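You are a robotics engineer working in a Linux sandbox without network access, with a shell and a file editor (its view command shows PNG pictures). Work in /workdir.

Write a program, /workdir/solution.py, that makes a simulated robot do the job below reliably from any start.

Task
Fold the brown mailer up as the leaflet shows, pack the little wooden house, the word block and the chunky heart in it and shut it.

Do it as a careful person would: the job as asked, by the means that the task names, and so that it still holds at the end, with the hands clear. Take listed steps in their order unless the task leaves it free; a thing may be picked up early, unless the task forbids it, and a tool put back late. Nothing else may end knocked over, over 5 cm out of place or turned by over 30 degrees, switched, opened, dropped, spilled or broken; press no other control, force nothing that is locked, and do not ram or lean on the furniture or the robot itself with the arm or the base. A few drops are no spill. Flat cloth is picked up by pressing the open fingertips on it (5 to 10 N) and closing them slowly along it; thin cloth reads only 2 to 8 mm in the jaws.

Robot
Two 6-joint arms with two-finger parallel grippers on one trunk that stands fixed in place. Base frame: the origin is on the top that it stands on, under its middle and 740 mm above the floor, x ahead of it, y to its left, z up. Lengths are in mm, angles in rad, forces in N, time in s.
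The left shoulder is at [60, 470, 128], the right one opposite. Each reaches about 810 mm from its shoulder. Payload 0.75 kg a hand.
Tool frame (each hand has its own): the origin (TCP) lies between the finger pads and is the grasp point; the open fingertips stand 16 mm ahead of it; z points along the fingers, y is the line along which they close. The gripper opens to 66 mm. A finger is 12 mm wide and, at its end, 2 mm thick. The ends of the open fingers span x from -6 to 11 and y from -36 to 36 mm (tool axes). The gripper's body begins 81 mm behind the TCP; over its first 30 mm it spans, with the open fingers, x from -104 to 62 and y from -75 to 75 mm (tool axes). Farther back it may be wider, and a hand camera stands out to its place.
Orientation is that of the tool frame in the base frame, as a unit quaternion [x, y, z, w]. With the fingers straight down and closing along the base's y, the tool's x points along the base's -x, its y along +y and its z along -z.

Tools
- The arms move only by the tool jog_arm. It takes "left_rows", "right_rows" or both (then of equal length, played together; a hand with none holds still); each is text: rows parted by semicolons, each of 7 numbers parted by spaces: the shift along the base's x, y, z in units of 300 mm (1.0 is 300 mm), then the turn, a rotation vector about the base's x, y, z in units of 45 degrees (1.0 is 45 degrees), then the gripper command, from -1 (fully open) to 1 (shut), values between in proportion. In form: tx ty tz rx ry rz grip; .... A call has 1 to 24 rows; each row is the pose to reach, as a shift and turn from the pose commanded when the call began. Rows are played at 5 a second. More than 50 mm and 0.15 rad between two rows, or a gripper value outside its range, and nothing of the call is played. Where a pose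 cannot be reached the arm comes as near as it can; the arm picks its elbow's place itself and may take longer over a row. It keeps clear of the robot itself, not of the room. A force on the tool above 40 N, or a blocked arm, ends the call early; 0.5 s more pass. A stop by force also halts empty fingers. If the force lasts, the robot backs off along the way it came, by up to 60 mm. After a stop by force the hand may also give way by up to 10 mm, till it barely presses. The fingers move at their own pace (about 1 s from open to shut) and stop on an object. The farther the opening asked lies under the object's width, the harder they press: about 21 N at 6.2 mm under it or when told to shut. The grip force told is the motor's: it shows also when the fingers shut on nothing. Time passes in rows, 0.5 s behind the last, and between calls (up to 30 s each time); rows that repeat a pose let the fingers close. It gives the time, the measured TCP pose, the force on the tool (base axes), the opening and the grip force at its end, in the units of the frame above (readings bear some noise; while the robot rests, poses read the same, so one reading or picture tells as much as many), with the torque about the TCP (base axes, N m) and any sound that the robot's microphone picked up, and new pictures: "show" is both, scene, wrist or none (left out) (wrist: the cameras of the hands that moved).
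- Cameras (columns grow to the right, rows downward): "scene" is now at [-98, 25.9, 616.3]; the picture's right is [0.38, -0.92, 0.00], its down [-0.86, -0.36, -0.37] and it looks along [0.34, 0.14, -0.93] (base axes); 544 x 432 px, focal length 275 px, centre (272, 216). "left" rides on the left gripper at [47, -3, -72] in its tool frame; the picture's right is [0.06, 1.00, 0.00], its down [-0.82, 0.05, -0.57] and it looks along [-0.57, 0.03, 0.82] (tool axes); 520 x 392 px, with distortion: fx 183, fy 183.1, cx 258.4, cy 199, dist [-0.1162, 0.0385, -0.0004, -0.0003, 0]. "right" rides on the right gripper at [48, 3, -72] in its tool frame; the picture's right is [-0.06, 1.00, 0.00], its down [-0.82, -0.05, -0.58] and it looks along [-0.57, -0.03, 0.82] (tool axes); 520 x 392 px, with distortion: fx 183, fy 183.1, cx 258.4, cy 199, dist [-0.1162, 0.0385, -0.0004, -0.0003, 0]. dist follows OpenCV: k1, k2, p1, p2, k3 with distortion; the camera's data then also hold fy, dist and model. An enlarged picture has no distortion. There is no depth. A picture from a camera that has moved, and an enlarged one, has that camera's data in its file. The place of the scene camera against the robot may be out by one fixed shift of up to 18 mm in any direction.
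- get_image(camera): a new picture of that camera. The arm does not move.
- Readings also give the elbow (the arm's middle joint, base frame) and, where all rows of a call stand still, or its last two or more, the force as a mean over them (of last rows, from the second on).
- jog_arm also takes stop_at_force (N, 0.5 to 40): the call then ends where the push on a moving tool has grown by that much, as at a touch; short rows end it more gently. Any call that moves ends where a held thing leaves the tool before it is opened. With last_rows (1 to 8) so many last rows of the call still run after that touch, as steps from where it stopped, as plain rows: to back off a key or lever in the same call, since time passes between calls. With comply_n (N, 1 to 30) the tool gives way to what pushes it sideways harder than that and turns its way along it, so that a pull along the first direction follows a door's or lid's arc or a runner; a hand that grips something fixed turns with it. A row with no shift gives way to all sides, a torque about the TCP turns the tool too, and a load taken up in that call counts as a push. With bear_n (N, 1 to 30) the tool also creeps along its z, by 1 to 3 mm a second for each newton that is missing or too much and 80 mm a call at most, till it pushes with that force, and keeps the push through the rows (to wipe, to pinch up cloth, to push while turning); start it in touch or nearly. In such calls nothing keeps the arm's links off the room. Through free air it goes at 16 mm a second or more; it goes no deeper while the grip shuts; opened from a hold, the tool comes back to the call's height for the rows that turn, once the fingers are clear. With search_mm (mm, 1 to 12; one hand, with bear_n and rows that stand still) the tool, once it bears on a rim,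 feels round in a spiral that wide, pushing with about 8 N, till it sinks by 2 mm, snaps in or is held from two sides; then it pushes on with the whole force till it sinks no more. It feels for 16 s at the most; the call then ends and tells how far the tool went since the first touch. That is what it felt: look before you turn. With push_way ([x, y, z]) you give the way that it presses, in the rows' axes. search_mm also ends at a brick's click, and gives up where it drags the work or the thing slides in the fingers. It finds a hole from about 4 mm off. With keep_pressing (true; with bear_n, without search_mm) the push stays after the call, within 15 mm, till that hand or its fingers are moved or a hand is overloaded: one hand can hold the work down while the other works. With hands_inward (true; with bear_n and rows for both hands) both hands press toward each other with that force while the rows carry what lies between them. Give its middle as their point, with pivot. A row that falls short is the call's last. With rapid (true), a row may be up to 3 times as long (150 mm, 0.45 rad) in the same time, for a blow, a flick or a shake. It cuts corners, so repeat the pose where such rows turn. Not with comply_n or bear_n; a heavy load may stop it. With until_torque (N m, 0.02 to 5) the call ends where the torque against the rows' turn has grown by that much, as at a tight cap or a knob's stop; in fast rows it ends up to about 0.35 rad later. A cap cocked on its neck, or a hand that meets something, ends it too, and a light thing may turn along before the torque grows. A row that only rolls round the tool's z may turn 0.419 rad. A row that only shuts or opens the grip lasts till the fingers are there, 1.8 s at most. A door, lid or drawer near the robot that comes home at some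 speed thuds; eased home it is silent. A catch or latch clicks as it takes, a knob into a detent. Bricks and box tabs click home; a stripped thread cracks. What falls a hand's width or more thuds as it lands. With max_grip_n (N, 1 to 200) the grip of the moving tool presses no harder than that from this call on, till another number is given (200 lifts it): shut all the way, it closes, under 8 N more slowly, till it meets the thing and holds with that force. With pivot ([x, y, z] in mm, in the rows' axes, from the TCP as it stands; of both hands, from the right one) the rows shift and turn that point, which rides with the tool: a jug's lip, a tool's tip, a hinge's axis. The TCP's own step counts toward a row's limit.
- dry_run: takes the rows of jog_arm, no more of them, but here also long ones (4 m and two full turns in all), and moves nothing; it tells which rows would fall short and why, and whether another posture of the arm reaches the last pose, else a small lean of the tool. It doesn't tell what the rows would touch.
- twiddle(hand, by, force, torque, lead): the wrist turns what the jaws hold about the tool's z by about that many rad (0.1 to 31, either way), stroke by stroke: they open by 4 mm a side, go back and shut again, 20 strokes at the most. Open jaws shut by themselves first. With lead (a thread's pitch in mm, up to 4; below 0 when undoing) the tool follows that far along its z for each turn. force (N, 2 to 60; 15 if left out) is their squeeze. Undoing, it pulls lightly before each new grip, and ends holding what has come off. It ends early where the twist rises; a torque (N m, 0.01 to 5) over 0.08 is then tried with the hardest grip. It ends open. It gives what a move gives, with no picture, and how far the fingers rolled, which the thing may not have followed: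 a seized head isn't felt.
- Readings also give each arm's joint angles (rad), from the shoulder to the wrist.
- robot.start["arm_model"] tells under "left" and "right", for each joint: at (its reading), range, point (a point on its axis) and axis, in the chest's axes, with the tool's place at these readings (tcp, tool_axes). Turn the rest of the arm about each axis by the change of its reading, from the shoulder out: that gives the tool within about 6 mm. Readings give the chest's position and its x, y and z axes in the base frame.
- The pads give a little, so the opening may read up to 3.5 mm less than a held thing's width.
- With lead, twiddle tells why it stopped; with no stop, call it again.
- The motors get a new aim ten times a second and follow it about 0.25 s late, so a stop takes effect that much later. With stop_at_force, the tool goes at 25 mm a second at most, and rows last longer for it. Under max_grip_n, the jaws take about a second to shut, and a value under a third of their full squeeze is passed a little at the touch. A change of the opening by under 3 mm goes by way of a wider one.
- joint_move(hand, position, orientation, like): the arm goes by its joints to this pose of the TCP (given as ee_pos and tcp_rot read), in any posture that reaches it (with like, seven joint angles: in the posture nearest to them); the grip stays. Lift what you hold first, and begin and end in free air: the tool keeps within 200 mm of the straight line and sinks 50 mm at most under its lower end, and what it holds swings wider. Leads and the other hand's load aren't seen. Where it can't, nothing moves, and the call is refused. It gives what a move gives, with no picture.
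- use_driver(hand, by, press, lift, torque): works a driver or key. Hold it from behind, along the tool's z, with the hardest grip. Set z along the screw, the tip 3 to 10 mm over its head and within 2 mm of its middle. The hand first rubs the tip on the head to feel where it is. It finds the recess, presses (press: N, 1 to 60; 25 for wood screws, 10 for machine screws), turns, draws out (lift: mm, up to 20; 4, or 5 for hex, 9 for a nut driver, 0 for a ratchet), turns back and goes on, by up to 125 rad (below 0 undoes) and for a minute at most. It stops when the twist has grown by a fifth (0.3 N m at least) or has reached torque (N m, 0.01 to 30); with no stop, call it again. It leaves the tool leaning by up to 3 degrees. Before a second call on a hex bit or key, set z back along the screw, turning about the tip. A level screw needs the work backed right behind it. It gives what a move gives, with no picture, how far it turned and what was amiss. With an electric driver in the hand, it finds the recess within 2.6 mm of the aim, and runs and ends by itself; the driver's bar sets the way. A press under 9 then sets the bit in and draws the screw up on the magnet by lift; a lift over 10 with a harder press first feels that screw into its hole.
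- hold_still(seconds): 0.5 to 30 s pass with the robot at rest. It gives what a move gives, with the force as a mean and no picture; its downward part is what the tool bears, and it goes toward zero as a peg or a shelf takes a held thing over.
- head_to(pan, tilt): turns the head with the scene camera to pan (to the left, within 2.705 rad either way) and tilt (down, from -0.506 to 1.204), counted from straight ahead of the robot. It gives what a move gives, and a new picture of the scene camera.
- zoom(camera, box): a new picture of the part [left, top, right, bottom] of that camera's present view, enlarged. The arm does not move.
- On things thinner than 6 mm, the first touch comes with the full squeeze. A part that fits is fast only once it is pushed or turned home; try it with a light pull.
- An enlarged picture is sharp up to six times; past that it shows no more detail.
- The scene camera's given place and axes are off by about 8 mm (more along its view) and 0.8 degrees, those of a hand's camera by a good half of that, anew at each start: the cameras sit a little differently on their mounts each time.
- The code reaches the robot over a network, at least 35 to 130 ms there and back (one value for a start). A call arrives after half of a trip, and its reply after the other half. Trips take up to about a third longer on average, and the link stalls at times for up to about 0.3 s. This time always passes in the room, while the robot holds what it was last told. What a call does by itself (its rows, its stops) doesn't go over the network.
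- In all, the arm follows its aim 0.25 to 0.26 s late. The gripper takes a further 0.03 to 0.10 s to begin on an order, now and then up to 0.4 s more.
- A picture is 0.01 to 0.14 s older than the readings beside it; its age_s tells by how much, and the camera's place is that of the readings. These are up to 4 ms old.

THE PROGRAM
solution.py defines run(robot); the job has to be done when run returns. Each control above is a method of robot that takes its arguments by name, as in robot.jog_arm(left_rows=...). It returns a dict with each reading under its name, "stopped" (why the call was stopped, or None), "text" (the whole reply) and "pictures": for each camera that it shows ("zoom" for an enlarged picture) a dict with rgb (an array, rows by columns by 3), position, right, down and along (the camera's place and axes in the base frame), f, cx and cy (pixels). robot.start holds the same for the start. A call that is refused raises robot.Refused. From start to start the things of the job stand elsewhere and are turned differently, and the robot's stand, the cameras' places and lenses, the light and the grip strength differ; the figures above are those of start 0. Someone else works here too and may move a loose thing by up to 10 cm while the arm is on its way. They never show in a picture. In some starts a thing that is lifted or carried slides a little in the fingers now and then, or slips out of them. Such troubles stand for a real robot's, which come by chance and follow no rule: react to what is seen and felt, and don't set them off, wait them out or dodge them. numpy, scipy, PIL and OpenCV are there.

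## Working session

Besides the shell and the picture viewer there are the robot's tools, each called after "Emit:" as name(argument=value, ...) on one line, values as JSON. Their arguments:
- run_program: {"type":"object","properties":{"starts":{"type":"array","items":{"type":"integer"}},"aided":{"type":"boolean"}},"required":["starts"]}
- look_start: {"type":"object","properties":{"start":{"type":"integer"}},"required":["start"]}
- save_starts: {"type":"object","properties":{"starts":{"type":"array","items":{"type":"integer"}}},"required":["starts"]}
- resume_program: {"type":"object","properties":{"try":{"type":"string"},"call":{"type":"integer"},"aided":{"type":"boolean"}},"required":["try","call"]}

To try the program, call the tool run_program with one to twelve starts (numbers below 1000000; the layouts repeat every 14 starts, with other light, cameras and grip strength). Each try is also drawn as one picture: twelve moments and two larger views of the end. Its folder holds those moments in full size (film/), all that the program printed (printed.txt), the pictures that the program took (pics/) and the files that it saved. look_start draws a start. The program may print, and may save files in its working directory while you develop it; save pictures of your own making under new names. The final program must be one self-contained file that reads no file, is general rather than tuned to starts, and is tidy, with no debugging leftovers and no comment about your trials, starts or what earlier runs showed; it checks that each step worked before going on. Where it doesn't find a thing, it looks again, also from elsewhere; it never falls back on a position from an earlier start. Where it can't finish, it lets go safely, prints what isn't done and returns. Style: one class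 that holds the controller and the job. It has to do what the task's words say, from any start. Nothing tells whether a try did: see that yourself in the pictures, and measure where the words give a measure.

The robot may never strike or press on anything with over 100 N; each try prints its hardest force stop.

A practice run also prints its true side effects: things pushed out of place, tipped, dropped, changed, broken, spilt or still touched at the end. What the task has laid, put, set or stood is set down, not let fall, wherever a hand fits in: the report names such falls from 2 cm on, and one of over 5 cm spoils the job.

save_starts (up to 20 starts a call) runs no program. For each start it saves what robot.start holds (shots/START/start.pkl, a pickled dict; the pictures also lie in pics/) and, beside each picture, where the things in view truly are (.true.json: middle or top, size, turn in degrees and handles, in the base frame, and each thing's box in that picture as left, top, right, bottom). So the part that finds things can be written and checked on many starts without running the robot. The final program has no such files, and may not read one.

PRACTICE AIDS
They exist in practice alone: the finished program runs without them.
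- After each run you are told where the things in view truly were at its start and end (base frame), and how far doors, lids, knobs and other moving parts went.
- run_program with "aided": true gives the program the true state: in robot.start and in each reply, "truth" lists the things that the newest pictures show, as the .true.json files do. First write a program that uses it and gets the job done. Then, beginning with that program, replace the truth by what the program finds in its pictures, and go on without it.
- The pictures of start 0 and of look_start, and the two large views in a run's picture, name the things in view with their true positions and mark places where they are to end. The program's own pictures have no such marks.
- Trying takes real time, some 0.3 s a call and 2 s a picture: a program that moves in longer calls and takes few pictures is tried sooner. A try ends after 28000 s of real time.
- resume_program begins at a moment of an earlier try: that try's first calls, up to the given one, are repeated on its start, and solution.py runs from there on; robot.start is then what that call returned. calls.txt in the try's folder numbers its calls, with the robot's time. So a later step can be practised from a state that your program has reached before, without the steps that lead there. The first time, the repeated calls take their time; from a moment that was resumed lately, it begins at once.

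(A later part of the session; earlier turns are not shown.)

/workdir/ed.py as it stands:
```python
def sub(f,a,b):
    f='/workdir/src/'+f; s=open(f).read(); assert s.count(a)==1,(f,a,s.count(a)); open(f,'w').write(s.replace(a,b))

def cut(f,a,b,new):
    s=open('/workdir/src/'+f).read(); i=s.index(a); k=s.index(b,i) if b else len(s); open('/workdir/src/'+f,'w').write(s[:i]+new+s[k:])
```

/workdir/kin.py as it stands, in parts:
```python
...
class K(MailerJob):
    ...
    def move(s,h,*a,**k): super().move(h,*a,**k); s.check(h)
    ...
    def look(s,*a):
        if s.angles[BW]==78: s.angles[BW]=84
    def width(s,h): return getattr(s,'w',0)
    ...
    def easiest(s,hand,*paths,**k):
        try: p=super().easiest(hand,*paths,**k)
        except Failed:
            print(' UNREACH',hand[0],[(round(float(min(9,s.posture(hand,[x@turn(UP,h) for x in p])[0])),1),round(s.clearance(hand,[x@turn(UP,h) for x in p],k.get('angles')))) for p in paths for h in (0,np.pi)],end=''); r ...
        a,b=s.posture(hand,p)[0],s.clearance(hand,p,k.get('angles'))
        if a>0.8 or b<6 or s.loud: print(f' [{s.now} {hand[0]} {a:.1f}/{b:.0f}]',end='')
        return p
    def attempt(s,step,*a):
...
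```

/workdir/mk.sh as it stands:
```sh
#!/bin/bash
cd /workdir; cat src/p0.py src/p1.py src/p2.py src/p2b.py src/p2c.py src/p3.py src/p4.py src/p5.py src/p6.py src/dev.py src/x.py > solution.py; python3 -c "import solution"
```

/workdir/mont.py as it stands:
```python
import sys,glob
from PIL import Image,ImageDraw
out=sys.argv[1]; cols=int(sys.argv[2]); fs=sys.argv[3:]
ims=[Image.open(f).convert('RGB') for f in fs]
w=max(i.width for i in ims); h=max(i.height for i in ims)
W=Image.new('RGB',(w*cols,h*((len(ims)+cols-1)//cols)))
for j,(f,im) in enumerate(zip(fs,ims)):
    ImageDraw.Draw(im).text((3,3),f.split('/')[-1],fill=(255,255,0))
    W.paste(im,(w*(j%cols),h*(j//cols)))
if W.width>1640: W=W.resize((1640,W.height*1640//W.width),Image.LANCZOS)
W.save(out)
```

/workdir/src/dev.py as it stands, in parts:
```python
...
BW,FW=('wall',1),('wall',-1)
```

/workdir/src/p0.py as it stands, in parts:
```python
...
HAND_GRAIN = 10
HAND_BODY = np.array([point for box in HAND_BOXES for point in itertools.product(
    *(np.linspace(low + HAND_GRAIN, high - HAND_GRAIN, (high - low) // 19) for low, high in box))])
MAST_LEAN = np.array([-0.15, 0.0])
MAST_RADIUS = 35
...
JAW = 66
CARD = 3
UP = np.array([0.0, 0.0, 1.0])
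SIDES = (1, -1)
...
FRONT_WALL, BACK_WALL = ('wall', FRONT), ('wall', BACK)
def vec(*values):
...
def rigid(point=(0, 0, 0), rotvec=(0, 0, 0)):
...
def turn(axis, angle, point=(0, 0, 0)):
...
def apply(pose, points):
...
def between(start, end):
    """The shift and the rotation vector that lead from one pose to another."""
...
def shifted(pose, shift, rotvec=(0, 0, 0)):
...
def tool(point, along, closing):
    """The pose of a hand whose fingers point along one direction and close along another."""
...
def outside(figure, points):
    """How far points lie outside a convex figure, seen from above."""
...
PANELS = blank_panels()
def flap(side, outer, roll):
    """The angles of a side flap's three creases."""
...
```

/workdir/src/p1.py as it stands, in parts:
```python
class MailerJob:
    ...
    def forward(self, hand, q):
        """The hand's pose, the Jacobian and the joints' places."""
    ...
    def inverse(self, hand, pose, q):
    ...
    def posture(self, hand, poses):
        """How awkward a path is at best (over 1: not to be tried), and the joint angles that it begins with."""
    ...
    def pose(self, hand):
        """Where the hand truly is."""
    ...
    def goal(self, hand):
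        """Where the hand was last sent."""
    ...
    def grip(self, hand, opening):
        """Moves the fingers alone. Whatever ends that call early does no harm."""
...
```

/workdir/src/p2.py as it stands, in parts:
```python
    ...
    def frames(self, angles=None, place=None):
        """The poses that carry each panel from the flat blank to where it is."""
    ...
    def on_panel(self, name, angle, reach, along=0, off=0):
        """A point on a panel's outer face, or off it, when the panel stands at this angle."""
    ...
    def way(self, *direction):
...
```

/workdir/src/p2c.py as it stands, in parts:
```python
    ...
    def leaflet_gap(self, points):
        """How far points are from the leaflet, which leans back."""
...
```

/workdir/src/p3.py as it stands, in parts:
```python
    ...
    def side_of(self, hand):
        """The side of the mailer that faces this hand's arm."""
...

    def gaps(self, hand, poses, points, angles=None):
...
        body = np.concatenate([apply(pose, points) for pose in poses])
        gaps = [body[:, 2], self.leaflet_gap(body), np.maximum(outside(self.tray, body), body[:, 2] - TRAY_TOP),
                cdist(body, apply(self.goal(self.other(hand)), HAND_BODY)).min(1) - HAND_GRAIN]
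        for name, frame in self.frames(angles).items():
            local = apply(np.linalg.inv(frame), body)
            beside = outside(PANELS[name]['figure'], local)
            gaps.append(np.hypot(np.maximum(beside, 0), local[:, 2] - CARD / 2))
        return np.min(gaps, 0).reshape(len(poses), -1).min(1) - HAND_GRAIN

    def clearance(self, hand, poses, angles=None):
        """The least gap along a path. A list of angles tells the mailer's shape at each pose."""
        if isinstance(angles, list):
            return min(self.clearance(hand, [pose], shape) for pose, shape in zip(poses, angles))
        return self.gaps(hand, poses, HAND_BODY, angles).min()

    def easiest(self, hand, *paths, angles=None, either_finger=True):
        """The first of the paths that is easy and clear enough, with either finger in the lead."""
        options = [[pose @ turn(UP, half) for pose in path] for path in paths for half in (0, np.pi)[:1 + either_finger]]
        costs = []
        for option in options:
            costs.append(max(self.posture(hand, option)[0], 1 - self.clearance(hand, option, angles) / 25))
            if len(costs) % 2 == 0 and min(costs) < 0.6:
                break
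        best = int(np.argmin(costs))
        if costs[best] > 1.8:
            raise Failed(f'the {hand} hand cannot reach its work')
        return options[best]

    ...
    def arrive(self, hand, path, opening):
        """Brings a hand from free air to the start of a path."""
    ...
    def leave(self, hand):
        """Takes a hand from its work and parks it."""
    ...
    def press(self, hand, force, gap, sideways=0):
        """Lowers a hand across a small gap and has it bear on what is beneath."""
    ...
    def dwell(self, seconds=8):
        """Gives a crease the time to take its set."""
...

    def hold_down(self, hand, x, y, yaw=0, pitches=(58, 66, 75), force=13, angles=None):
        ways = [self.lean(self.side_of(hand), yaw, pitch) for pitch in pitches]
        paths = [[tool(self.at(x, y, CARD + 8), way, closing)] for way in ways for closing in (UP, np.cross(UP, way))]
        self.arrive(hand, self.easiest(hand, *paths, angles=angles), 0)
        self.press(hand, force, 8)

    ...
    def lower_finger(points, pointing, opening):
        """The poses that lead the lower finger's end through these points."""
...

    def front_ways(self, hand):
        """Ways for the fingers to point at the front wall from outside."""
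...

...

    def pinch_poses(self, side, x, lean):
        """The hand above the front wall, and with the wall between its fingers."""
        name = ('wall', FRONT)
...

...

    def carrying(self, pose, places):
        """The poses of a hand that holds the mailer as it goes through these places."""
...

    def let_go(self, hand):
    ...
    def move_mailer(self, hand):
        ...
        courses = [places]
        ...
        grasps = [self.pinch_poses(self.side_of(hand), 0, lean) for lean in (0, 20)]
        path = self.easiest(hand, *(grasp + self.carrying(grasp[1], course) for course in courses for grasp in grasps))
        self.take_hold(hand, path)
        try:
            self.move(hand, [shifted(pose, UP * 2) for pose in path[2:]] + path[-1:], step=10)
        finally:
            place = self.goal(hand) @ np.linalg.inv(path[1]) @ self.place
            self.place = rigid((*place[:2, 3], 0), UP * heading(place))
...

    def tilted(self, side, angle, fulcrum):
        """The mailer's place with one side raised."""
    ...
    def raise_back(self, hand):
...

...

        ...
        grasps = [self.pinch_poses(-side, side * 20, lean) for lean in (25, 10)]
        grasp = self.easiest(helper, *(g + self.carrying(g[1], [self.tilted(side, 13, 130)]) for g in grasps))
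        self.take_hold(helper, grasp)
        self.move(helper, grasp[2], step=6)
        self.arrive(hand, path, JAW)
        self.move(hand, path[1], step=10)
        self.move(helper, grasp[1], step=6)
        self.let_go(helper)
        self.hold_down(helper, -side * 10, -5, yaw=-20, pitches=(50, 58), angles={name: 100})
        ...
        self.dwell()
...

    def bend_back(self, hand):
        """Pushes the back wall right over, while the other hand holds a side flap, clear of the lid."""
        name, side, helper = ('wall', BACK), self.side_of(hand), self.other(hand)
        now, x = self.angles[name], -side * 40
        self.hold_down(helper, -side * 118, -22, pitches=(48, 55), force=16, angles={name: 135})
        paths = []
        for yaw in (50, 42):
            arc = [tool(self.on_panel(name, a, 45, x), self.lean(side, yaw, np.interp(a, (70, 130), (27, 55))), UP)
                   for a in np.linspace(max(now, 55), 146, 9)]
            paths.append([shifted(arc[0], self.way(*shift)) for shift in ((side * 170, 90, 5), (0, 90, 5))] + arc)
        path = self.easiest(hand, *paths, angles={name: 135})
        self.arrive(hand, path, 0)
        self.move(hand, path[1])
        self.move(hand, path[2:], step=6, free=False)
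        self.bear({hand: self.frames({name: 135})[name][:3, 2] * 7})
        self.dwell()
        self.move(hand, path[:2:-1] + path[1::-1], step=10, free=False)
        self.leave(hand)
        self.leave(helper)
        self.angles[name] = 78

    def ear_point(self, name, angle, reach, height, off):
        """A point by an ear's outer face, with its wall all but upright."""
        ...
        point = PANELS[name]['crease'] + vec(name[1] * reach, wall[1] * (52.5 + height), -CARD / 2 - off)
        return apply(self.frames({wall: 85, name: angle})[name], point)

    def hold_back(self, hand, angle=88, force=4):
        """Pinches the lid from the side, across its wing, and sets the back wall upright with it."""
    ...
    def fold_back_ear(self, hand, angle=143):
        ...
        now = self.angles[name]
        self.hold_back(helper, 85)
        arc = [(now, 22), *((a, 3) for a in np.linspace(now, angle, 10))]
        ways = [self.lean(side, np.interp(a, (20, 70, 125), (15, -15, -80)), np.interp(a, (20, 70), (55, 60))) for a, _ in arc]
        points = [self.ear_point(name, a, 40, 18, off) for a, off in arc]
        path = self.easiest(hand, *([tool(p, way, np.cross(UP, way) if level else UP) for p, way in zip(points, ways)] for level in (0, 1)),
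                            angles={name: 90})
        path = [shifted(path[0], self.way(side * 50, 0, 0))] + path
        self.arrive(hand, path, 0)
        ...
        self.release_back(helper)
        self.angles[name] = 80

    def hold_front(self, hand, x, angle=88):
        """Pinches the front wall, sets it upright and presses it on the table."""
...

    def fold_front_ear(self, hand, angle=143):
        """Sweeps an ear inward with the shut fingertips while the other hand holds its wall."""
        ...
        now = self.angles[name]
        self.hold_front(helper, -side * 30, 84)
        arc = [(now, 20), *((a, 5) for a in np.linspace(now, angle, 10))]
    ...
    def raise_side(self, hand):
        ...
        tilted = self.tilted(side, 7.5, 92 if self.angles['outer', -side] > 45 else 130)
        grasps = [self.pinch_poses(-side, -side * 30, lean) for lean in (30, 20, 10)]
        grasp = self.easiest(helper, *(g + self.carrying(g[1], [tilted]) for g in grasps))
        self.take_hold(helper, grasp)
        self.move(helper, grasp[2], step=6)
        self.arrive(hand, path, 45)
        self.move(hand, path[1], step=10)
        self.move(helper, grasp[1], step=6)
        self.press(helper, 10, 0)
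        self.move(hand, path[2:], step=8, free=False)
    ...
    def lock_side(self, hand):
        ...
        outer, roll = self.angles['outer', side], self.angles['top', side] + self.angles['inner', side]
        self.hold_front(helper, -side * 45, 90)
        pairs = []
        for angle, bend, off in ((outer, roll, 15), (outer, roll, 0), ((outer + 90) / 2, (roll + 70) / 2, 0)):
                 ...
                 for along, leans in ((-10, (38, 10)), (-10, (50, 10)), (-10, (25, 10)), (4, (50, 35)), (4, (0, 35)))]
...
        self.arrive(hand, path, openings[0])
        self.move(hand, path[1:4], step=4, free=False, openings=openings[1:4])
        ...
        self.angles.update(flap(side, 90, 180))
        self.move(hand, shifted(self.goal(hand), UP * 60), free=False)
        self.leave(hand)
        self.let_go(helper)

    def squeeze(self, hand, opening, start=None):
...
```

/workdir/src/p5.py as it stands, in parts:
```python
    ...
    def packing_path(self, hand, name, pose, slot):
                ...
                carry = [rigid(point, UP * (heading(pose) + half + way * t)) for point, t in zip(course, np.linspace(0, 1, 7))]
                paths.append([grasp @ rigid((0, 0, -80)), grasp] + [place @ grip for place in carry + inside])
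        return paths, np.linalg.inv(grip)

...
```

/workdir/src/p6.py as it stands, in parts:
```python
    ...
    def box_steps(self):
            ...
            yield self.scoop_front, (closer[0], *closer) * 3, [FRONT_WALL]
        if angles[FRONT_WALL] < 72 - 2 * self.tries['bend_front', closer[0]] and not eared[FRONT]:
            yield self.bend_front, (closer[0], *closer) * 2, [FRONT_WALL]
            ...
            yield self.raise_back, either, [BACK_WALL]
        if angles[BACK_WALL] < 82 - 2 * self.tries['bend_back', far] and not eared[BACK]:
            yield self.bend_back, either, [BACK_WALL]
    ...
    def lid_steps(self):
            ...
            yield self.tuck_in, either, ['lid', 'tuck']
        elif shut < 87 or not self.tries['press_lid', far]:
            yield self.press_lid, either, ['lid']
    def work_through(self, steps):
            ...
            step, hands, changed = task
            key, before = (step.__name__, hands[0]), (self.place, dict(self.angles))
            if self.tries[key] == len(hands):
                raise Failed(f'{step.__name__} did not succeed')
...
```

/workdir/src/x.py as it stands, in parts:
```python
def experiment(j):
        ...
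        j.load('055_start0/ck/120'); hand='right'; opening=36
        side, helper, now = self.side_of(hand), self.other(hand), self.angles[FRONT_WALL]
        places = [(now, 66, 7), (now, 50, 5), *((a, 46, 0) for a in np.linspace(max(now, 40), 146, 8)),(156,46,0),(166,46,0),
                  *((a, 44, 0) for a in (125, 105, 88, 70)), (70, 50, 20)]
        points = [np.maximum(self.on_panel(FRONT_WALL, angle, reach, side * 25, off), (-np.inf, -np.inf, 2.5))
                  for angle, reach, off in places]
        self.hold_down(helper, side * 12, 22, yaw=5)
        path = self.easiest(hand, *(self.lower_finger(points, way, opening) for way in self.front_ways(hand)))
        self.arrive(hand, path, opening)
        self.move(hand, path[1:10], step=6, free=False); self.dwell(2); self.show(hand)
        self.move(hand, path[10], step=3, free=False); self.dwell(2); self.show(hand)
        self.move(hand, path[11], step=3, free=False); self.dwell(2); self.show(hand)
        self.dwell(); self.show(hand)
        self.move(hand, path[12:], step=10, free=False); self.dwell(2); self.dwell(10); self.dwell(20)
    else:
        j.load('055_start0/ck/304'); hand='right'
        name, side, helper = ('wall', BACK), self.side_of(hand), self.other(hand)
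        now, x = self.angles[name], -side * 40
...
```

```bash
cd /workdir; cat runs/056*/log.txt runs/057*/log.txt | cut -c1-170
```

```text
   #132 dwell: moved [1.6 0.7] -0.2 FW=139 e+f=-8 e-f=-8
    r tip [-18.3  -7.6  44. ] err [ 0.9 -4.9  4. ] F [-0.  -4.3  7.7] w 35.8 q [  58   18  109 -129  -60  -24]
   #135 dwell: moved [1.8 1. ] -0.2 FW=146 e+f=-25 e-f=-25
    r tip [-17.9  -4.6  39.6] err [ 1.3 -6.   6.5] F [-1.2 -5.6 11.3] w 35.2 q [  58   19  110 -129  -59  -24]
   #138 dwell: moved [2. 1.] -0.2 FW=156 e+f=-62 e-f=-62
    r tip [-16.9  -0.8  32.8] err [ 2.3 -5.1  7.1] F [-2.3 -5.1 12.5] w 35.5 q [  59   19  110 -128  -58  -26]
   #140 dwell: moved [2. 1.] -0.2 FW=158 e+f=-67 e-f=-67
    r tip [-16.8  -0.4  31.8] err [ 2.4 -4.6  6.1] F [-1.6 -4.8 10.2] w 35.5 q [  59   20  110 -128  -58  -26]
   #143 dwell: moved [2.2 1. ] -0.3 FW=94 e+f=-37 e-f=-37
   #145 dwell: moved [2.8 1.1] -0.3 FW=94 e+f=-37 e-f=-37
   #147 dwell: moved [3.  1.2] -0.3 FW=94 e+f=-37 e-f=-37
end #147 t=399 real=71
   #318 dwell: moved [ 0.  -0.8] -0.5 BW=132 FW=79 lid=-10 w-=-25
    r tip [-40.8  30.   36. ] err [-0.8 14.   8. ] F [-4.5 11.   3.5] w 0.1 q [ 55  34  81  41  63 -10]
   #321 dwell: moved [-0.5 -0.9] -0.7 BW=141 FW=79 e+b=-11 e-b=-10 w-=-8
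    r tip [-41.4  23.1  31.2] err [-1.4 11.1 10. ] F [-0.3  6.8  6.3] w 0.1 q [ 56  34  82  42  63 -11]
   #324 dwell: moved [-0.7 -1.1] -0.6 BW=147 FW=79 e+b=-25 e-b=-25 w-=-8
    r tip [-42.4  20.6  26.8] err [-2.4 11.4 13. ] F [ 3.5  6.4 12.9] w 0.1 q [ 56  34  83  42  61 -12]
   #326 dwell: moved [-1.  -1.1] -0.6 BW=150 FW=79 e+b=-35 e-b=-35 w-=-8
    r tip [-42.4  19.1  25.1] err [-2.5  9.9 11.2] F [ 2.4  5.1 11.4] w 0.1 q [ 56  35  83  43  61 -12]
   #330 dwell: moved [-0.9 -1.1] -0.7 BW=124 FW=79 e+b=-16 e-b=-16 w-=-8
   #332 dwell: moved [-1.  -1.1] -0.6 BW=124 FW=79 e+b=-16 e-b=-16 w-=-8
   #334 dwell: moved [-1.  -1.1] -0.6 BW=124 FW=79 e+b=-16 e-b=-16 w-=-8
end #334 t=990 real=71
```

```bash
cd /workdir && ls runs/055_start0/pics | grep png | tail -12; ls runs/055_start4/pics | grep png | tail -9; sed -n '/^--- 48[6-9] /,/^--- 495 /p' runs/055_start0/replies.txt | grep -E '^---|left_ee_pos|left_ft|left_width|left_joint ang' | cut -c1-90 | paste - - - - - | cut -c1-330 | sed 's/jog_arm.*\tleft_ee_pos/ /'
```

```text
443_zoom.png
455_zoom.png
471_zoom.png
484_zoom.png
506_zoom.png
522_zoom.png
555_zoom.png
567_zoom.png
606_zoom.png
648_zoom.png
684_zoom.png
724_zoom.png
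441_zoom.png
457_zoom.png
470_zoom.png
501_zoom.png
514_zoom.png
552_zoom.png
589_zoom.png
630_zoom.png
670_zoom.png
--- 486  : [210.4, 60.0, 32.9]	left_ft_force: [0.0, -5.1, -4.0]	left_width: 17.9	left_joint angles: [1.473, 0.393, 0.0, 1.836, -0.735, 0.965, -1.225]
--- 487  : [210.8, 61.8, 34.7]	left_ft_force: [0.5, -3.8, -0.8]	left_width: 8.7	left_joint angles: [1.473, 0.386, 0.0, 1.84, -0.733, 0.97, -1.234]
--- 488  : [211.0, 61.8, 34.9]	left_ft_force: [-1.0, 2.0, -1.6]	left_width: 8.7	left_joint angles: [1.473, 0.386, 0.0, 1.84, -0.733, 0.97, -1.234]
--- 489  : [211.8, 61.7, 36.4]	left_ft_force: [0.8, 2.3, -4.3]	left_width: 9.0	left_joint angles: [1.471, 0.384, 0.0, 1.838, -0.735, 0.974, -1.236]
--- 490  : [212.1, 60.0, 38.1]	left_ft_force: [-0.1, 0.0, -2.1]	left_width: 14.3	left_joint angles: [1.473, 0.382, 0.0, 1.834, -0.738, 0.972, -1.232]
--- 491  : [212.3, 59.7, 38.5]	left_ft_force: [0.7, -1.7, -2.9]	left_width: 26.4	left_joint angles: [1.473, 0.382, 0.0, 1.834, -0.74, 0.972, -1.232]
--- 492  : [211.2, 62.9, 83.8]	left_ft_force: [1.6, -3.8, -14.8]	left_width: 26.0	left_joint angles: [1.471, 0.309, 0.0, 1.768, -0.665, 1.108, -1.382]
--- 493  : [211.4, 68.1, 103.2]	left_ft_force: [1.3, 4.3, -27.3]	left_width: 26.0	left_joint angles: [1.466, 0.3, 0.0, 1.705, -0.618, 1.222, -1.494]
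--- 494  : [220.8, 72.4, 115.6]	left_ft_force: [1.7, 4.1, 4.4]	left_width: 26.0	left_joint angles: [1.44, 0.272, 0.0, 1.702, -0.609, 1.229, -1.438]
--- 495 zoom {'camera': 'scene', 'box': [178, 91, 383, 253]}				
```

```bash
cd /workdir && python3 mont.py v/a.png 2 runs/055_start0/pics/{506,555}_zoom.png runs/055_start4/pics/{457,501}_zoom.png
```

```text
(no output)
```

View /workdir/v/a.png

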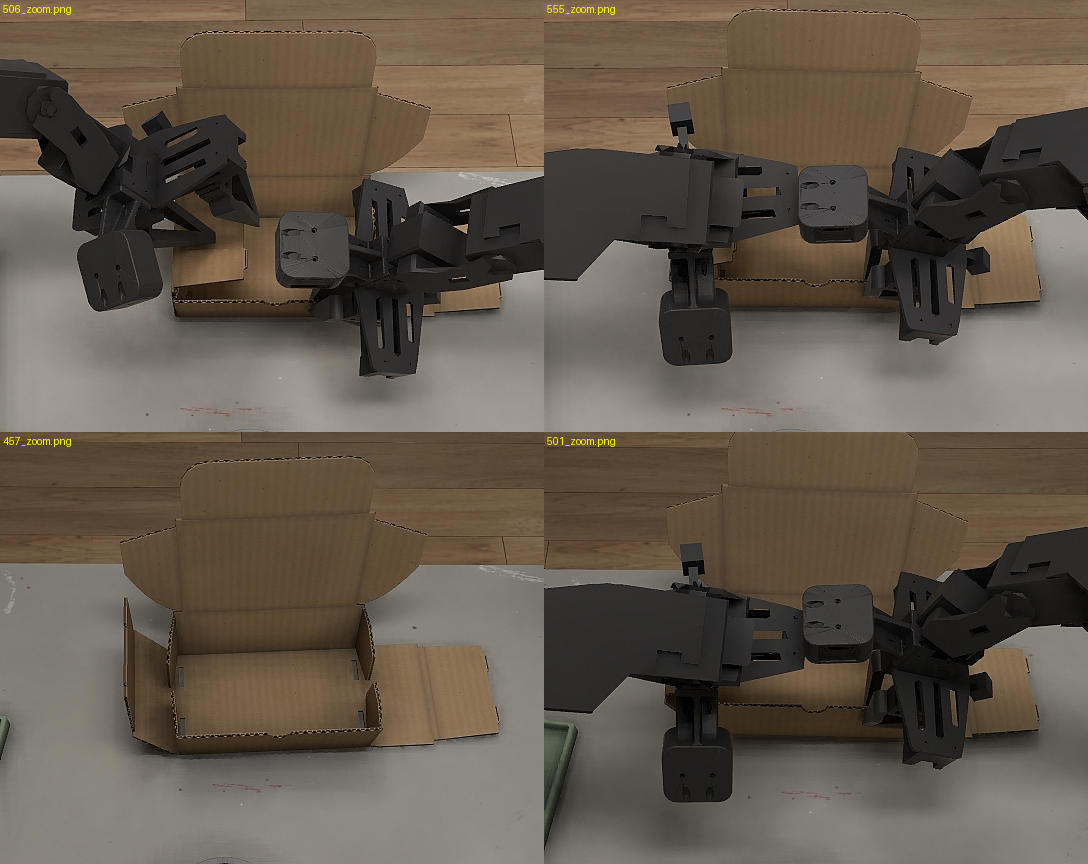

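```bash
cd /workdir
cat > e_.py <<'E'
from ed import sub,cut
sub('p3.py','''    def gaps(self, hand, poses, points, angles=None):
        """For each pose, the least gap between points of the hand and all that it might strike."""
        body = np.concatenate([apply(pose, points) for pose in poses])
''','''    def gaps(self, hand, poses, points, angles=None, beside=None):
        """For each pose, the least gap between points of the hand and all that it might strike.

        The other hand is where it was sent, or on the path given as beside.
        """
        body = np.concatenate([apply(pose, points) for pose in poses])
        other = np.concatenate([apply(pose, HAND_BODY) for pose in beside or [self.goal(self.other(hand))]])
''')
sub('p3.py',"cdist(body, apply(self.goal(self.other(hand)), HAND_BODY)).min(1)","cdist(body, other).min(1)")
sub('p3.py',"def clearance(self, hand, poses, angles=None):","def clearance(self, hand, poses, angles=None, beside=None):")
sub('p3.py',"self.clearance(hand, [pose], shape) for","self.clearance(hand, [pose], shape, beside) for")
sub('p3.py',"return self.gaps(hand, poses, HAND_BODY, angles).min()","return self.gaps(hand, poses, HAND_BODY, angles, beside).min()")
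sub('p3.py',"angles=None, either_finger=True):","angles=None, beside=None, either_finger=True):")
sub('p3.py',"1 - self.clearance(hand, option, angles) / 25","1 - self.clearance(hand, option, angles, beside) / 25")
sub('p3.py',"    def front_ways(self",'''    def overbend(self, hand, name, angle):
        """Pushes on until the finger has truly got to where it was sent, and keeps the wall there."""
        inward, target = self.frames({name: angle})[name][:3, 2], self.goal(hand)
        for _ in range(6):
            short = between(self.pose(hand), target)[:3] @ inward
            if short < 1:
                break
            self.move(hand, shifted(self.goal(hand), inward * min(short, 7)), step=2, free=False)
        self.dwell()

    def overbend_angle(self, name, usual):
        """How far a wall is to be pushed: farther, if the usual angle has left it short of upright."""
        return usual + (np.clip((88 - self.angles[name]) / 0.65, 0, 8) if self.angles[name] > 70 else 0)

    def front_ways(self''')
cut('p3.py',"        side, helper, now = self.side_of(hand), self.other(hand), self.angles[FRONT_WALL]","    def pinch_poses",'''        side, helper, now = self.side_of(hand), self.other(hand), self.angles[FRONT_WALL]
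        angle = self.overbend_angle(FRONT_WALL, 148)
        places = [(now, 66, 7), (now, 50, 5), *((a, 46, 0) for a in np.linspace(max(now, 40), angle, 8)),
                  *((a, 44, 0) for a in (130, 110, 90, 78)), (78, 50, 20)]
        points = [np.maximum(self.on_panel(FRONT_WALL, a, reach, side * 25, off), (-np.inf, -np.inf, 2.5)) for a, reach, off in places]
        path = self.easiest(hand, *(self.lower_finger(points, way, opening) for way in self.front_ways(hand)))
        self.hold_down(helper, side * 12, 22, yaw=5, beside=path)
        self.arrive(hand, path, opening)
        self.move(hand, path[1:10], step=7, free=False)
        self.overbend(hand, FRONT_WALL, angle)
        self.move(hand, path[10:], step=12, free=False)
        self.leave(hand)
        self.leave(helper)
        self.angles[FRONT_WALL] = 88

''')
sub('p3.py',"force=13, angles=None):","force=13, **clear_of):")
sub('p3.py',"self.arrive(hand, self.easiest(hand, *paths, angles=angles), 0)","self.arrive(hand, self.easiest(hand, *paths, **clear_of), 0)")
cut('p3.py',"    def pinch_poses","    def carrying",'''    def pinch_poses(self, side, x, lean, angle=93):
        """The hand above the front wall, with the wall between its fingers, and with the wall set to an angle."""
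        lean, now = math.radians(lean), self.angles[FRONT_WALL]
        pointing = vec(-side * math.sin(lean), math.cos(lean), 0)
        return [self.frames({FRONT_WALL: a})[FRONT_WALL] @ tool(vec(x, -52.5 - reach, CARD / 2), pointing, UP)
                for a, reach in ((now, 70), (now, 28), (angle, 28))]

    def take_hold(self, hand, path):
        self.arrive(hand, path, 40)
        self.move(hand, path[1], step=12)
        self.grip(hand, 0)

''')
sub('p3.py',"grasp + self.carrying(grasp[1], course) for course","grasp + self.carrying(grasp[2], course) for course")
sub('p3.py',"""            self.move(hand, [shifted(pose, UP * 2) for pose in path[2:]] + path[-1:], step=10)
        finally:
            place = self.goal(hand) @ np.linalg.inv(path[1]) @ self.place""","""            self.move(hand, [shifted(pose, UP * 2) for pose in path[2:]] + path[-1:], step=10)
        finally:
            place = self.goal(hand) @ np.linalg.inv(path[2]) @ self.place""")
sub('p3.py',"""        grasp = self.easiest(helper, *(g + self.carrying(g[1], [self.tilted(side, 13, 130)]) for g in grasps))
        self.take_hold(helper, grasp)
        self.move(helper, grasp[2], step=6)
        self.arrive(hand, path, JAW)
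        self.move(hand, path[1], step=10)
        self.move(helper, grasp[1], step=6)
""","""        grasp = self.easiest(helper, *(g + self.carrying(g[2], [self.tilted(side, 13, 130)]) for g in grasps))
        self.take_hold(helper, grasp)
        self.move(helper, grasp[2:], step=6)
        self.arrive(hand, path, JAW)
        self.move(hand, path[1], step=10)
        self.move(helper, grasp[2], step=6)
""")
sub('p3.py',"""        grasp = self.easiest(helper, *(g + self.carrying(g[1], [tilted]) for g in grasps))
        self.take_hold(helper, grasp)
        self.move(helper, grasp[2], step=6)
        self.arrive(hand, path, 45)
        self.move(hand, path[1], step=10)
        self.move(helper, grasp[1], step=6)
""","""        grasp = self.easiest(helper, *(g + self.carrying(g[2], [tilted]) for g in grasps))
        self.take_hold(helper, grasp)
        self.move(helper, grasp[2:], step=6)
        self.arrive(hand, path, 45)
        self.move(hand, path[1], step=10)
        self.move(helper, grasp[2], step=6)
""")
sub('p3.py',"grasps = [self.pinch_poses(-side, -side * 30, lean) for lean in (30, 20, 10)]","grasps = [self.pinch_poses(-side, -side * 30, lean, 91) for lean in (30, 20, 10)]")
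cut('p3.py',"    def bend_back(self","    def ear_point",'''    def bend_back(self, hand):
        """Pushes the back wall right over, while the other hand holds a side flap, clear of the lid."""
        side, helper, now = self.side_of(hand), self.other(hand), self.angles[BACK_WALL]
        angle = self.overbend_angle(BACK_WALL, 146)
        paths = []
        for yaw in (50, 42, 30):
            arc = [tool(self.on_panel(BACK_WALL, a, 45, -side * 40), self.lean(side, yaw, np.interp(a, (70, 130), (27, 55))), UP)
                   for a in np.linspace(max(now, 55), angle, 9)]
            paths.append([shifted(arc[0], self.way(*shift)) for shift in ((side * 170, 90, 5), (0, 90, 5))] + arc)
        path = self.easiest(hand, *paths, angles={BACK_WALL: 135})
        self.hold_down(helper, -side * 134, -22, pitches=(46, 52), force=16, angles={BACK_WALL: 120})
        self.arrive(hand, path, 0)
        self.move(hand, path[1])
        self.move(hand, path[2:], step=7, free=False)
        self.overbend(hand, BACK_WALL, angle)
        self.move(hand, path[:2:-1], step=12, free=False)
        self.move(hand, path[1::-1], free=False)
        self.leave(hand)
        self.leave(helper)
        self.angles[BACK_WALL] = 88

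''')
sub('p3.py',"self.frames({wall: 85, name: angle})","self.frames({wall: 88, name: angle})")
sub('p3.py',"self.hold_back(helper, 85)","self.hold_back(helper, 89)")
sub('p3.py',"self.hold_front(helper, -side * 30, 84)","self.hold_front(helper, -side * 30, 88)")
cut('p3.py',"    def hold_front(self","    def fold_front_ear",'''    def hold_front(self, hand, x, angle, beside=None):
        """Pinches the front wall, sets it upright and presses it on the table."""
        grasp = self.easiest(hand, *(self.pinch_poses(self.side_of(hand), x, lean, angle) for lean in (30, 20, 40, 10)), beside=beside)
        self.take_hold(hand, grasp)
        self.move(hand, grasp[2], free=False)
        self.press(hand, 8, 0)
        self.angles[FRONT_WALL] = angle

''')
sub('p3.py',"def hold_back(self, hand, angle=88, force=4):","def hold_back(self, hand, angle, force=4):")
sub('p3.py',"""        self.hold_front(helper, -side * 45, 90)
        pairs = []""","""        pairs = []""")
sub('p3.py',"""        path = self.easiest(hand, *paths, angles=flap(side, 90, 180))
""","""        path = self.easiest(hand, *paths, angles={**flap(side, 90, 180), BACK_WALL: 90})
        by_back = self.angles[BACK_WALL] < min(86, self.angles[FRONT_WALL])
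        if by_back:
            self.hold_back(helper, 91)
        else:
            self.hold_front(helper, -side * 45, 90, beside=path)
""")
sub('p3.py',"""        self.move(hand, shifted(self.goal(hand), UP * 60), free=False)
        self.leave(hand)
        self.let_go(helper)
""","""        (self.release_back if by_back else self.let_go)(helper)
        self.move(hand, shifted(self.goal(hand), UP * 60), free=False)
        self.leave(hand)
""")
sub('p3.py',"        self.angles[name] = 80\n\n    def hold_front","        self.angles[name] = 85\n\n    def hold_front")
sub('p3.py',"        self.angles[name] = 80\n\n    def flap_point","        self.angles[name] = 85\n\n    def flap_point")
sub('p6.py',"72 - 2 * self.tries['bend_front', closer[0]]","88 - 3 * self.tries['bend_front']")
sub('p6.py',"82 - 2 * self.tries['bend_back', far]","87 - 2 * self.tries['bend_back']")
sub('p6.py',"not self.tries['press_lid', far]","not self.tries['press_lid']")
sub('p6.py',"""            key, before = (step.__name__, hands[0]), (self.place, dict(self.angles))
""","""            key = step.__name__ if len(set(hands)) > 1 else (step.__name__, hands[0])
            before = (self.place, dict(self.angles))
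""")
sub('dev.py',"a,b=s.posture(hand,p)[0],s.clearance(hand,p,k.get('angles'))","a,b=s.posture(hand,p)[0],s.clearance(hand,p,k.get('angles'),k.get('beside'))")
E
python3 e_.py; printf '\ndef experiment(j):\n    j.run()\n' > src/x.py; ./mk.sh; sed -i "s/a,b=s.posture(hand,p)\[0\],s.clearance(hand,p,k.get('angles'))/a,b=s.posture(hand,p)[0],s.clearance(hand,p,k.get('angles'),k.get('beside'))/; s/if s.angles\[BW\]==78: s.angles\[BW\]=84/pass/" kin.py
(python3 kin.py 0 1 2 3 4 5 6 > k1.txt 2>&1 &) ; python3 kin.py 7 8 9 11 12 13 10 > k2.txt 2>&1; sleep 8; cat k1.txt k2.txt | cut -c1-420
```

```text
0 : ->(215,-20,-169) ->(215,-20,-90) [fold_back_ear:l l 0.6/-8] [fold_back_ear:r r 0.7/-8]
1 : ->(215,-20,-90) [fold_back_ear:l l 0.6/-8] [fold_back_ear:r r 0.7/-8] [pack:c l 0.9/23]
2 : ->(214,-33,-91) [fold_back_ear:l l 0.5/-8] [fold_back_ear:r r 0.7/-8]
3 : ->(220,-29,-93) [fold_back_ear:l l 0.5/-8] [fold_back_ear:r r 0.7/-8]
4 : ->(214,-40,-88) [fold_back_ear:l l 0.5/-8] [fold_back_ear:r r 0.7/-8]
5 : ->(215,-20,-178) ->(215,-20,-90) [fold_back_ear:l l 0.6/-8] [fold_back_ear:r r 0.7/-8]
6 : ->(215,-20,-90) [fold_back_ear:l l 0.6/-8] [fold_back_ear:r r 0.7/-8]
7 : ->(173,-20,-171) ->(200,-30,-91) [fold_back_ear:l l 0.6/-8] [fold_back_ear:r r 0.7/-8]
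8 : ->(201,-20,-175) ->(215,-63,-91) [fold_back_ear:l l 0.5/-8] [fold_back_ear:r r 0.8/-8] ->(215,-20,-90)
9 : ->(211,-84,-93) [fold_back_ear:l l 0.4/-8] [fold_back_ear:r r 0.8/-8] ->(215,-20,-90)
11 : ->(215,-20,-178) ->(223,-75,-94) [fold_back_ear:l l 0.5/-8] [fold_back_ear:r r 0.8/-8] ->(215,-20,-90) [pack:c l 0.9/-8]
12 : ->(205,-64,-90) [fold_back_ear:l l 0.5/-8] [fold_back_ear:r r 0.8/-8] ->(205,-20,-90) UNREACH l [(2.7, 13), (2.7, -6), (9.0, 13), (9.0, -6), (9.0, 13), (0.8, -6), (2.9, 13), (9.0, -6)] FAILED pack:w UNREACH l [(2.7, 13), (2.7, -6), (9.0, 13), (9.0, -6), (9.0, 13), (0.8, -6), (2.9, 13), (9.0, -6)] FAILED pack:w UNREACH l [(2.7, 13), (2.7, -6), (9.0, 13), (9.0, -6), (9.0, 13), (0.8, -6), (2.9, 13), (9.0, -6)] FAIL
13 : ->(209,-60,-107) [fold_back_ear:r r 0.9/-8] [raise_side:l r 1.1/17] ->(215,-20,-90)
10 : ->(149,53,-131) UNREACH l [(0.2, -36), (0.3, -46)] FAILED raise_back:l UNREACH l [(0.2, -36), (0.3, -46)] FAILED raise_back:l UNREACH r [(9.0, 27), (9.0, -5)] FAILED raise_back:r UNREACH l [(0.2, -36), (0.3, -46)] FAILED raise_back:l UNREACH r [(9.0, 27), (9.0, -5)] FAILED raise_back:r GAVE UP raise_back did not succeed
```

```bash
cd /workdir && cat > why.py <<'E'
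from kin import *
def why(j,hand,path,angles=None,beside=None):
    st,q=j.posture(hand,path); lim=j.model[hand]['range']; out=[]
    for i,pose in enumerate(path):
        q=j.inverse(hand,pose,q); now,_,pts=j.forward(hand,q); body=apply(pose,HAND_BODY)
        mast=(np.linalg.norm(body[:,:2]-np.outer(body[:,2],MAST_LEAN),axis=1)-HAND_GRAIN).min()-MAST_RADIUS
        G={'table':body[:,2].min(),'leaf':j.leaflet_gap(body).min(),'tray':np.maximum(outside(j.tray,body),body[:,2]-22).min(),'hand':cdist(body,apply(j.goal(j.other(hand)),HAND_BODY)).min()-10}
        for n,f in j.frames(angles[i] if isinstance(angles,list) else angles).items():
            l=apply(np.linalg.inv(f),body); G[short(n)]=np.hypot(np.maximum(outside(PANELS[n]['figure'],l),0),l[:,2]-1.5).min()
        k=min(G,key=G.get); out.append(f'    {i} q{np.degrees(q).round().astype(int).tolist()} mast{mast:.0f} elb{pts[2,1]:.0f} miss{np.abs(between(now,pose)[:3]).max():.0f} {k}{G[k]-10:.0f}')
    print(f'  strain {st:.1f}'); print('\n'.join(out))
class W(K):
    want=''; every=False
    def easiest(s,hand,*paths,**k):
        if s.now==s.want and s.every:
            for p in paths: why(s,hand,p,k.get('angles'))
        p=super().easiest(hand,*paths,**k)
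        if s.now==s.want and not s.every: print(); why(s,hand,p,k.get('angles'))
        return p
if __name__=='__main__':
    j=W(0); j.place=rigid((215,-20,0),-UP*np.pi/2); j.angles.update({FW:88,BW:88,('ear',1,1):-16,('ear',-1,1):-16}); j.want='fold_back_ear:l'; j.attempt(j.fold_back_ear,'left')
    j=W(12); j.place=rigid((205,-20,0),-UP*np.pi/2); j.angles.update({FW:88,BW:88,**flap(1,90,180),**flap(-1,90,180),**{('ear',a,b):90 for a in SIDES for b in SIDES}}); j.want='pack:w'; j.every=True; j.attempt(j.pack,'word block',[])
E
python3 why.py | cut -c1-150
```

```text
  strain 0.2
    0 q[27, 7, 145, -74, -65, 30] mast305 elb-427 miss0 table67
    1 q[39, 15, 137, -61, -60, 26] mast255 elb-383 miss0 w+11
    2 q[40, 15, 138, -60, -59, 25] mast253 elb-383 miss0 w+11
 [fold_back_ear:l l 0.6/-8]
  strain 0.6
    0 q[43, 18, 114, 50, 42, -99] mast278 elb370 miss0 w-15
    1 q[44, 15, 118, 51, 40, -99] mast263 elb375 miss0 w-6
    2 q[45, 14, 121, 52, 39, -100] mast253 elb379 miss0 w-8
    3 q[47, 12, 122, 53, 38, -99] mast241 elb381 miss0 w-5
    4 q[52, 9, 126, 51, 29, -85] mast218 elb385 miss0 w-6
    5 q[58, 8, 127, 41, 21, -62] mast189 elb385 miss0 w-12
    6 q[64, 8, 126, 15, 17, -21] mast161 elb380 miss0 lid10
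    7 q[72, 10, 123, -30, 21, 46] mast129 elb364 miss0 lid7
    8 q[78, 15, 115, -40, 35, 78] mast115 elb338 miss0 tuck3
    9 q[81, 22, 104, -38, 50, 95] mast93 elb306 miss0 tuck-0
    10 q[80, 23, 102, -38, 50, 93] mast97 elb299 miss0 tuck-8
  strain 2.7
    0 q[122, -34, 150, -22, 47, -127] mast205 elb569 miss0 tray113
    1 q[115, -15, 153, -35, 24, -117] mast171 elb486 miss0 tray45
    2 q[115, -21, 151, -27, 31, -126] mast171 elb515 miss0 tray70
    3 q[120, -17, 148, -33, 38, -104] mast172 elb499 miss0 tray70
    4 q[123, -14, 145, -34, 45, -88] mast174 elb481 miss0 tray70
    5 q[110, -11, 142, -34, 45, -87] mast128 elb468 miss0 tray70
    6 q[98, -6, 136, -34, 46, -86] mast104 elb441 miss0 tray70
    7 q[87, 1, 128, -33, 48, -85] mast107 elb405 miss0 FW60
    8 q[79, 9, 118, -31, 53, -82] mast105 elb367 miss0 w-40
    9 q[79, 5, 115, -29, 58, -86] mast108 elb385 miss0 w-53
    10 q[82, 33, 72, -26, 62, -85] mast60 elb257 miss0 tuck33
    11 q[82, 38, 77, -29, 54, -80] mast51 elb240 miss0 FW14
  strain 1000.1
    0 q[122, -34, 150, 158, -47, 53] mast205 elb569 miss0 tray113
    1 q[115, -15, 153, 145, -24, 64] mast171 elb486 miss0 tray45
    2 q[115, -21, 151, 153, -31, 54] mast171 elb515 miss0 tray70
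    3 q[92, -20, 150, 208, -32, -57] mast169 elb517 miss0 tray70
    4 q[84, -8, 139, 212, -54, -111] mast124 elb450 miss0 tray70
    5 q[80, 8, 119, 196, -74, -149] mast86 elb371 miss0 FW34
    6 q[82, 16, 107, 178, -82, -184] mast78 elb331 miss0 i-39
    7 q[84, 15, 108, 160, -74, -221] mast47 elb334 miss0 e-f44
    8 q[79, 9, 118, 149, -53, -262] mast105 elb366 miss0 w-40
    9 q[79, 5, 115, 151, -58, -266] mast108 elb385 miss0 w-53
    10 q[82, 33, 72, 154, -62, -265] mast60 elb257 miss0 tuck33
    11 q[82, 38, 77, 151, -54, -260] mast51 elb240 miss0 FW14
  strain 1000.1
    0 q[97, 10, 106, -174, -88, -167] mast7 elb360 miss0 e-f107
    1 q[99, 13, 119, -173, -72, -167] mast29 elb347 miss0 tray46
    2 q[99, 9, 117, -173, -78, -167] mast31 elb365 miss0 tray70
    3 q[89, 3, 126, -160, -69, -140] mast87 elb394 miss0 t-66
    4 q[84, -8, 139, -148, -54, -111] mast124 elb450 miss0 tray70
    5 q[76, -14, 145, -147, -39, -80] mast160 elb484 miss0 tray70
    6 q[78, -14, 145, -171, -25, -17] mast172 elb486 miss0 tray70
    7 q[82, -6, 136, -209, -33, 61] mast128 elb440 miss0 tray70
    8 q[79, 9, 118, -211, -53, 98] mast105 elb366 miss0 w-40
    9 q[79, 5, 115, -209, -58, 94] mast108 elb385 miss0 w-53
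    10 q[82, 33, 72, -206, -62, 95] mast60 elb257 miss0 tuck33
    11 q[82, 38, 77, -209, -54, 100] mast51 elb240 miss0 FW14
  strain 2.9
    0 q[97, 10, 106, 6, 88, 13] mast7 elb360 miss0 e-f107
    1 q[99, 13, 119, 7, 72, 13] mast29 elb348 miss0 tray46
    2 q[99, 9, 117, 7, 78, 13] mast31 elb365 miss0 tray70
    3 q[103, 10, 116, 2, 79, 4] mast27 elb363 miss0 tray70
    4 q[107, 10, 117, -3, 79, -6] mast42 elb366 miss0 tray70
    5 q[101, 10, 117, -12, 76, -24] mast35 elb364 miss0 tray70
    6 q[95, 9, 117, -21, 71, -42] mast41 elb364 miss0 tray70
    7 q[88, 9, 118, -28, 63, -61] mast65 elb366 miss0 FW53
    8 q[79, 9, 118, -31, 53, -82] mast105 elb367 miss0 w-40
    9 q[79, 5, 115, -29, 58, -86] mast108 elb385 miss0 w-53
    10 q[82, 33, 72, -26, 62, -85] mast60 elb257 miss0 tuck33
    11 q[82, 38, 77, -29, 54, -80] mast51 elb240 miss0 FW14
 UNREACH l [(2.7, 14), (2.7, -4), (9.0, 14), (9.0, -4), (9.0, 14), (0.8, -4), (2.9, 14), (9.0, -4)] FAILED pack:w
```

```bash
cd /workdir && cat > e_.py <<'E'
from ed import sub,cut
sub('p3.py',"""        ways = [self.lean(side, np.interp(a, (20, 70, 125), (15, -15, -80)), np.interp(a, (20, 70), (55, 60))) for a, _ in arc]
        points = [self.ear_point(name, a, 40, 18, off) for a, off in arc]
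        path = self.easiest(hand, *([tool(p, way, np.cross(UP, way) if level else UP) for p, way in zip(points, ways)] for level in (0, 1)),
                            angles={name: 90})
""","""        courses = [[self.lean(side, np.interp(a, (20, 70, 125), (15, -15, -80)), np.interp(a, (20, 70, 140), (55, 60, pitch)))
                    for a, _ in arc] for pitch in (60, 57, 54)]
        points = [self.ear_point(name, a, 40, 18, off) for a, off in arc]
        path = self.easiest(hand, *([tool(p, way, np.cross(UP, way) if level else UP) for p, way in zip(points, ways)]
                                    for ways in courses for level in (0, 1)), angles={name: 90})
""")
sub('p5.py',"""                paths.append([grasp @ rigid((0, 0, -80)), grasp] + [place @ grip for place in carry + inside])
""","""                for above in (pose @ turn(UP, half) @ tool(UP * 65, -UP, vec(1, 0, 0)), grasp @ rigid((0, 0, -80))):
                    paths.append([above, grasp] + [place @ grip for place in carry + inside])
""")
E
python3 e_.py; ./mk.sh; (python3 kin.py 0 1 2 3 4 5 6 > k1.txt 2>&1 &) ; python3 kin.py 7 8 9 11 12 13 > k2.txt 2>&1; sleep 15; cat k1.txt k2.txt | cut -c1-300; python3 why.py | sed -n 7,18p
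```

```text
0 : ->(215,-20,-169) ->(215,-20,-90) [fold_back_ear:l l 0.6/3] [fold_back_ear:r r 0.7/2]
1 : ->(215,-20,-90) [fold_back_ear:l l 0.6/3] [fold_back_ear:r r 0.7/2] [pack:c l 0.9/23]
2 : ->(214,-33,-91) [fold_back_ear:l l 0.6/3] [fold_back_ear:r r 0.8/2]
3 : ->(220,-29,-93) [fold_back_ear:l l 0.6/3] [fold_back_ear:r r 0.8/2]
4 : ->(214,-40,-88) [fold_back_ear:l l 0.6/3] [fold_back_ear:r r 0.8/2]
5 : ->(215,-20,-178) ->(215,-20,-90) [fold_back_ear:l l 0.6/3] [fold_back_ear:r r 0.7/2]
6 : ->(215,-20,-90) [fold_back_ear:l l 0.6/3] [fold_back_ear:r r 0.7/2]
7 : ->(173,-20,-171) ->(200,-30,-91) [fold_back_ear:l l 0.6/3] [fold_back_ear:r r 0.8/2]
8 : ->(201,-20,-175) ->(215,-63,-91) [fold_back_ear:l l 0.5/3] [fold_back_ear:r r 0.9/2] ->(215,-20,-90)
9 : ->(211,-84,-93) [fold_back_ear:l l 0.5/3] [fold_back_ear:r r 0.9/2] ->(215,-20,-90)
11 : ->(215,-20,-178) ->(223,-75,-94) [fold_back_ear:l l 0.5/3] [fold_back_ear:r r 0.9/2] ->(215,-20,-90) [pack:c l 0.9/-8]
12 : ->(205,-64,-90) [fold_back_ear:l l 0.5/3] [fold_back_ear:r r 0.9/2] ->(205,-20,-90)
13 : ->(209,-60,-107) [fold_back_ear:r r 0.9/2] [raise_side:l r 1.1/17] ->(215,-20,-90)
  strain 0.6
    0 q[43, 18, 114, 50, 42, -99] mast278 elb370 miss0 w-15
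    1 q[44, 15, 118, 51, 40, -99] mast263 elb375 miss0 w-6
    2 q[45, 14, 121, 52, 39, -100] mast253 elb379 miss0 w-8
    3 q[47, 12, 122, 53, 38, -99] mast241 elb381 miss0 w-5
    4 q[52, 9, 126, 51, 29, -85] mast218 elb385 miss0 w-6
    5 q[58, 8, 127, 41, 21, -62] mast189 elb385 miss0 w-12
    6 q[64, 8, 126, 15, 16, -22] mast161 elb380 miss0 lid10
    7 q[73, 10, 124, -35, 19, 52] mast129 elb366 miss0 lid10
    8 q[79, 15, 117, -47, 34, 86] mast111 elb338 miss0 lid11
    9 q[83, 22, 106, -45, 50, 102] mast78 elb303 miss0 FW9
    10 q[82, 24, 104, -46, 51, 102] mast78 elb296 miss0 FW3
```

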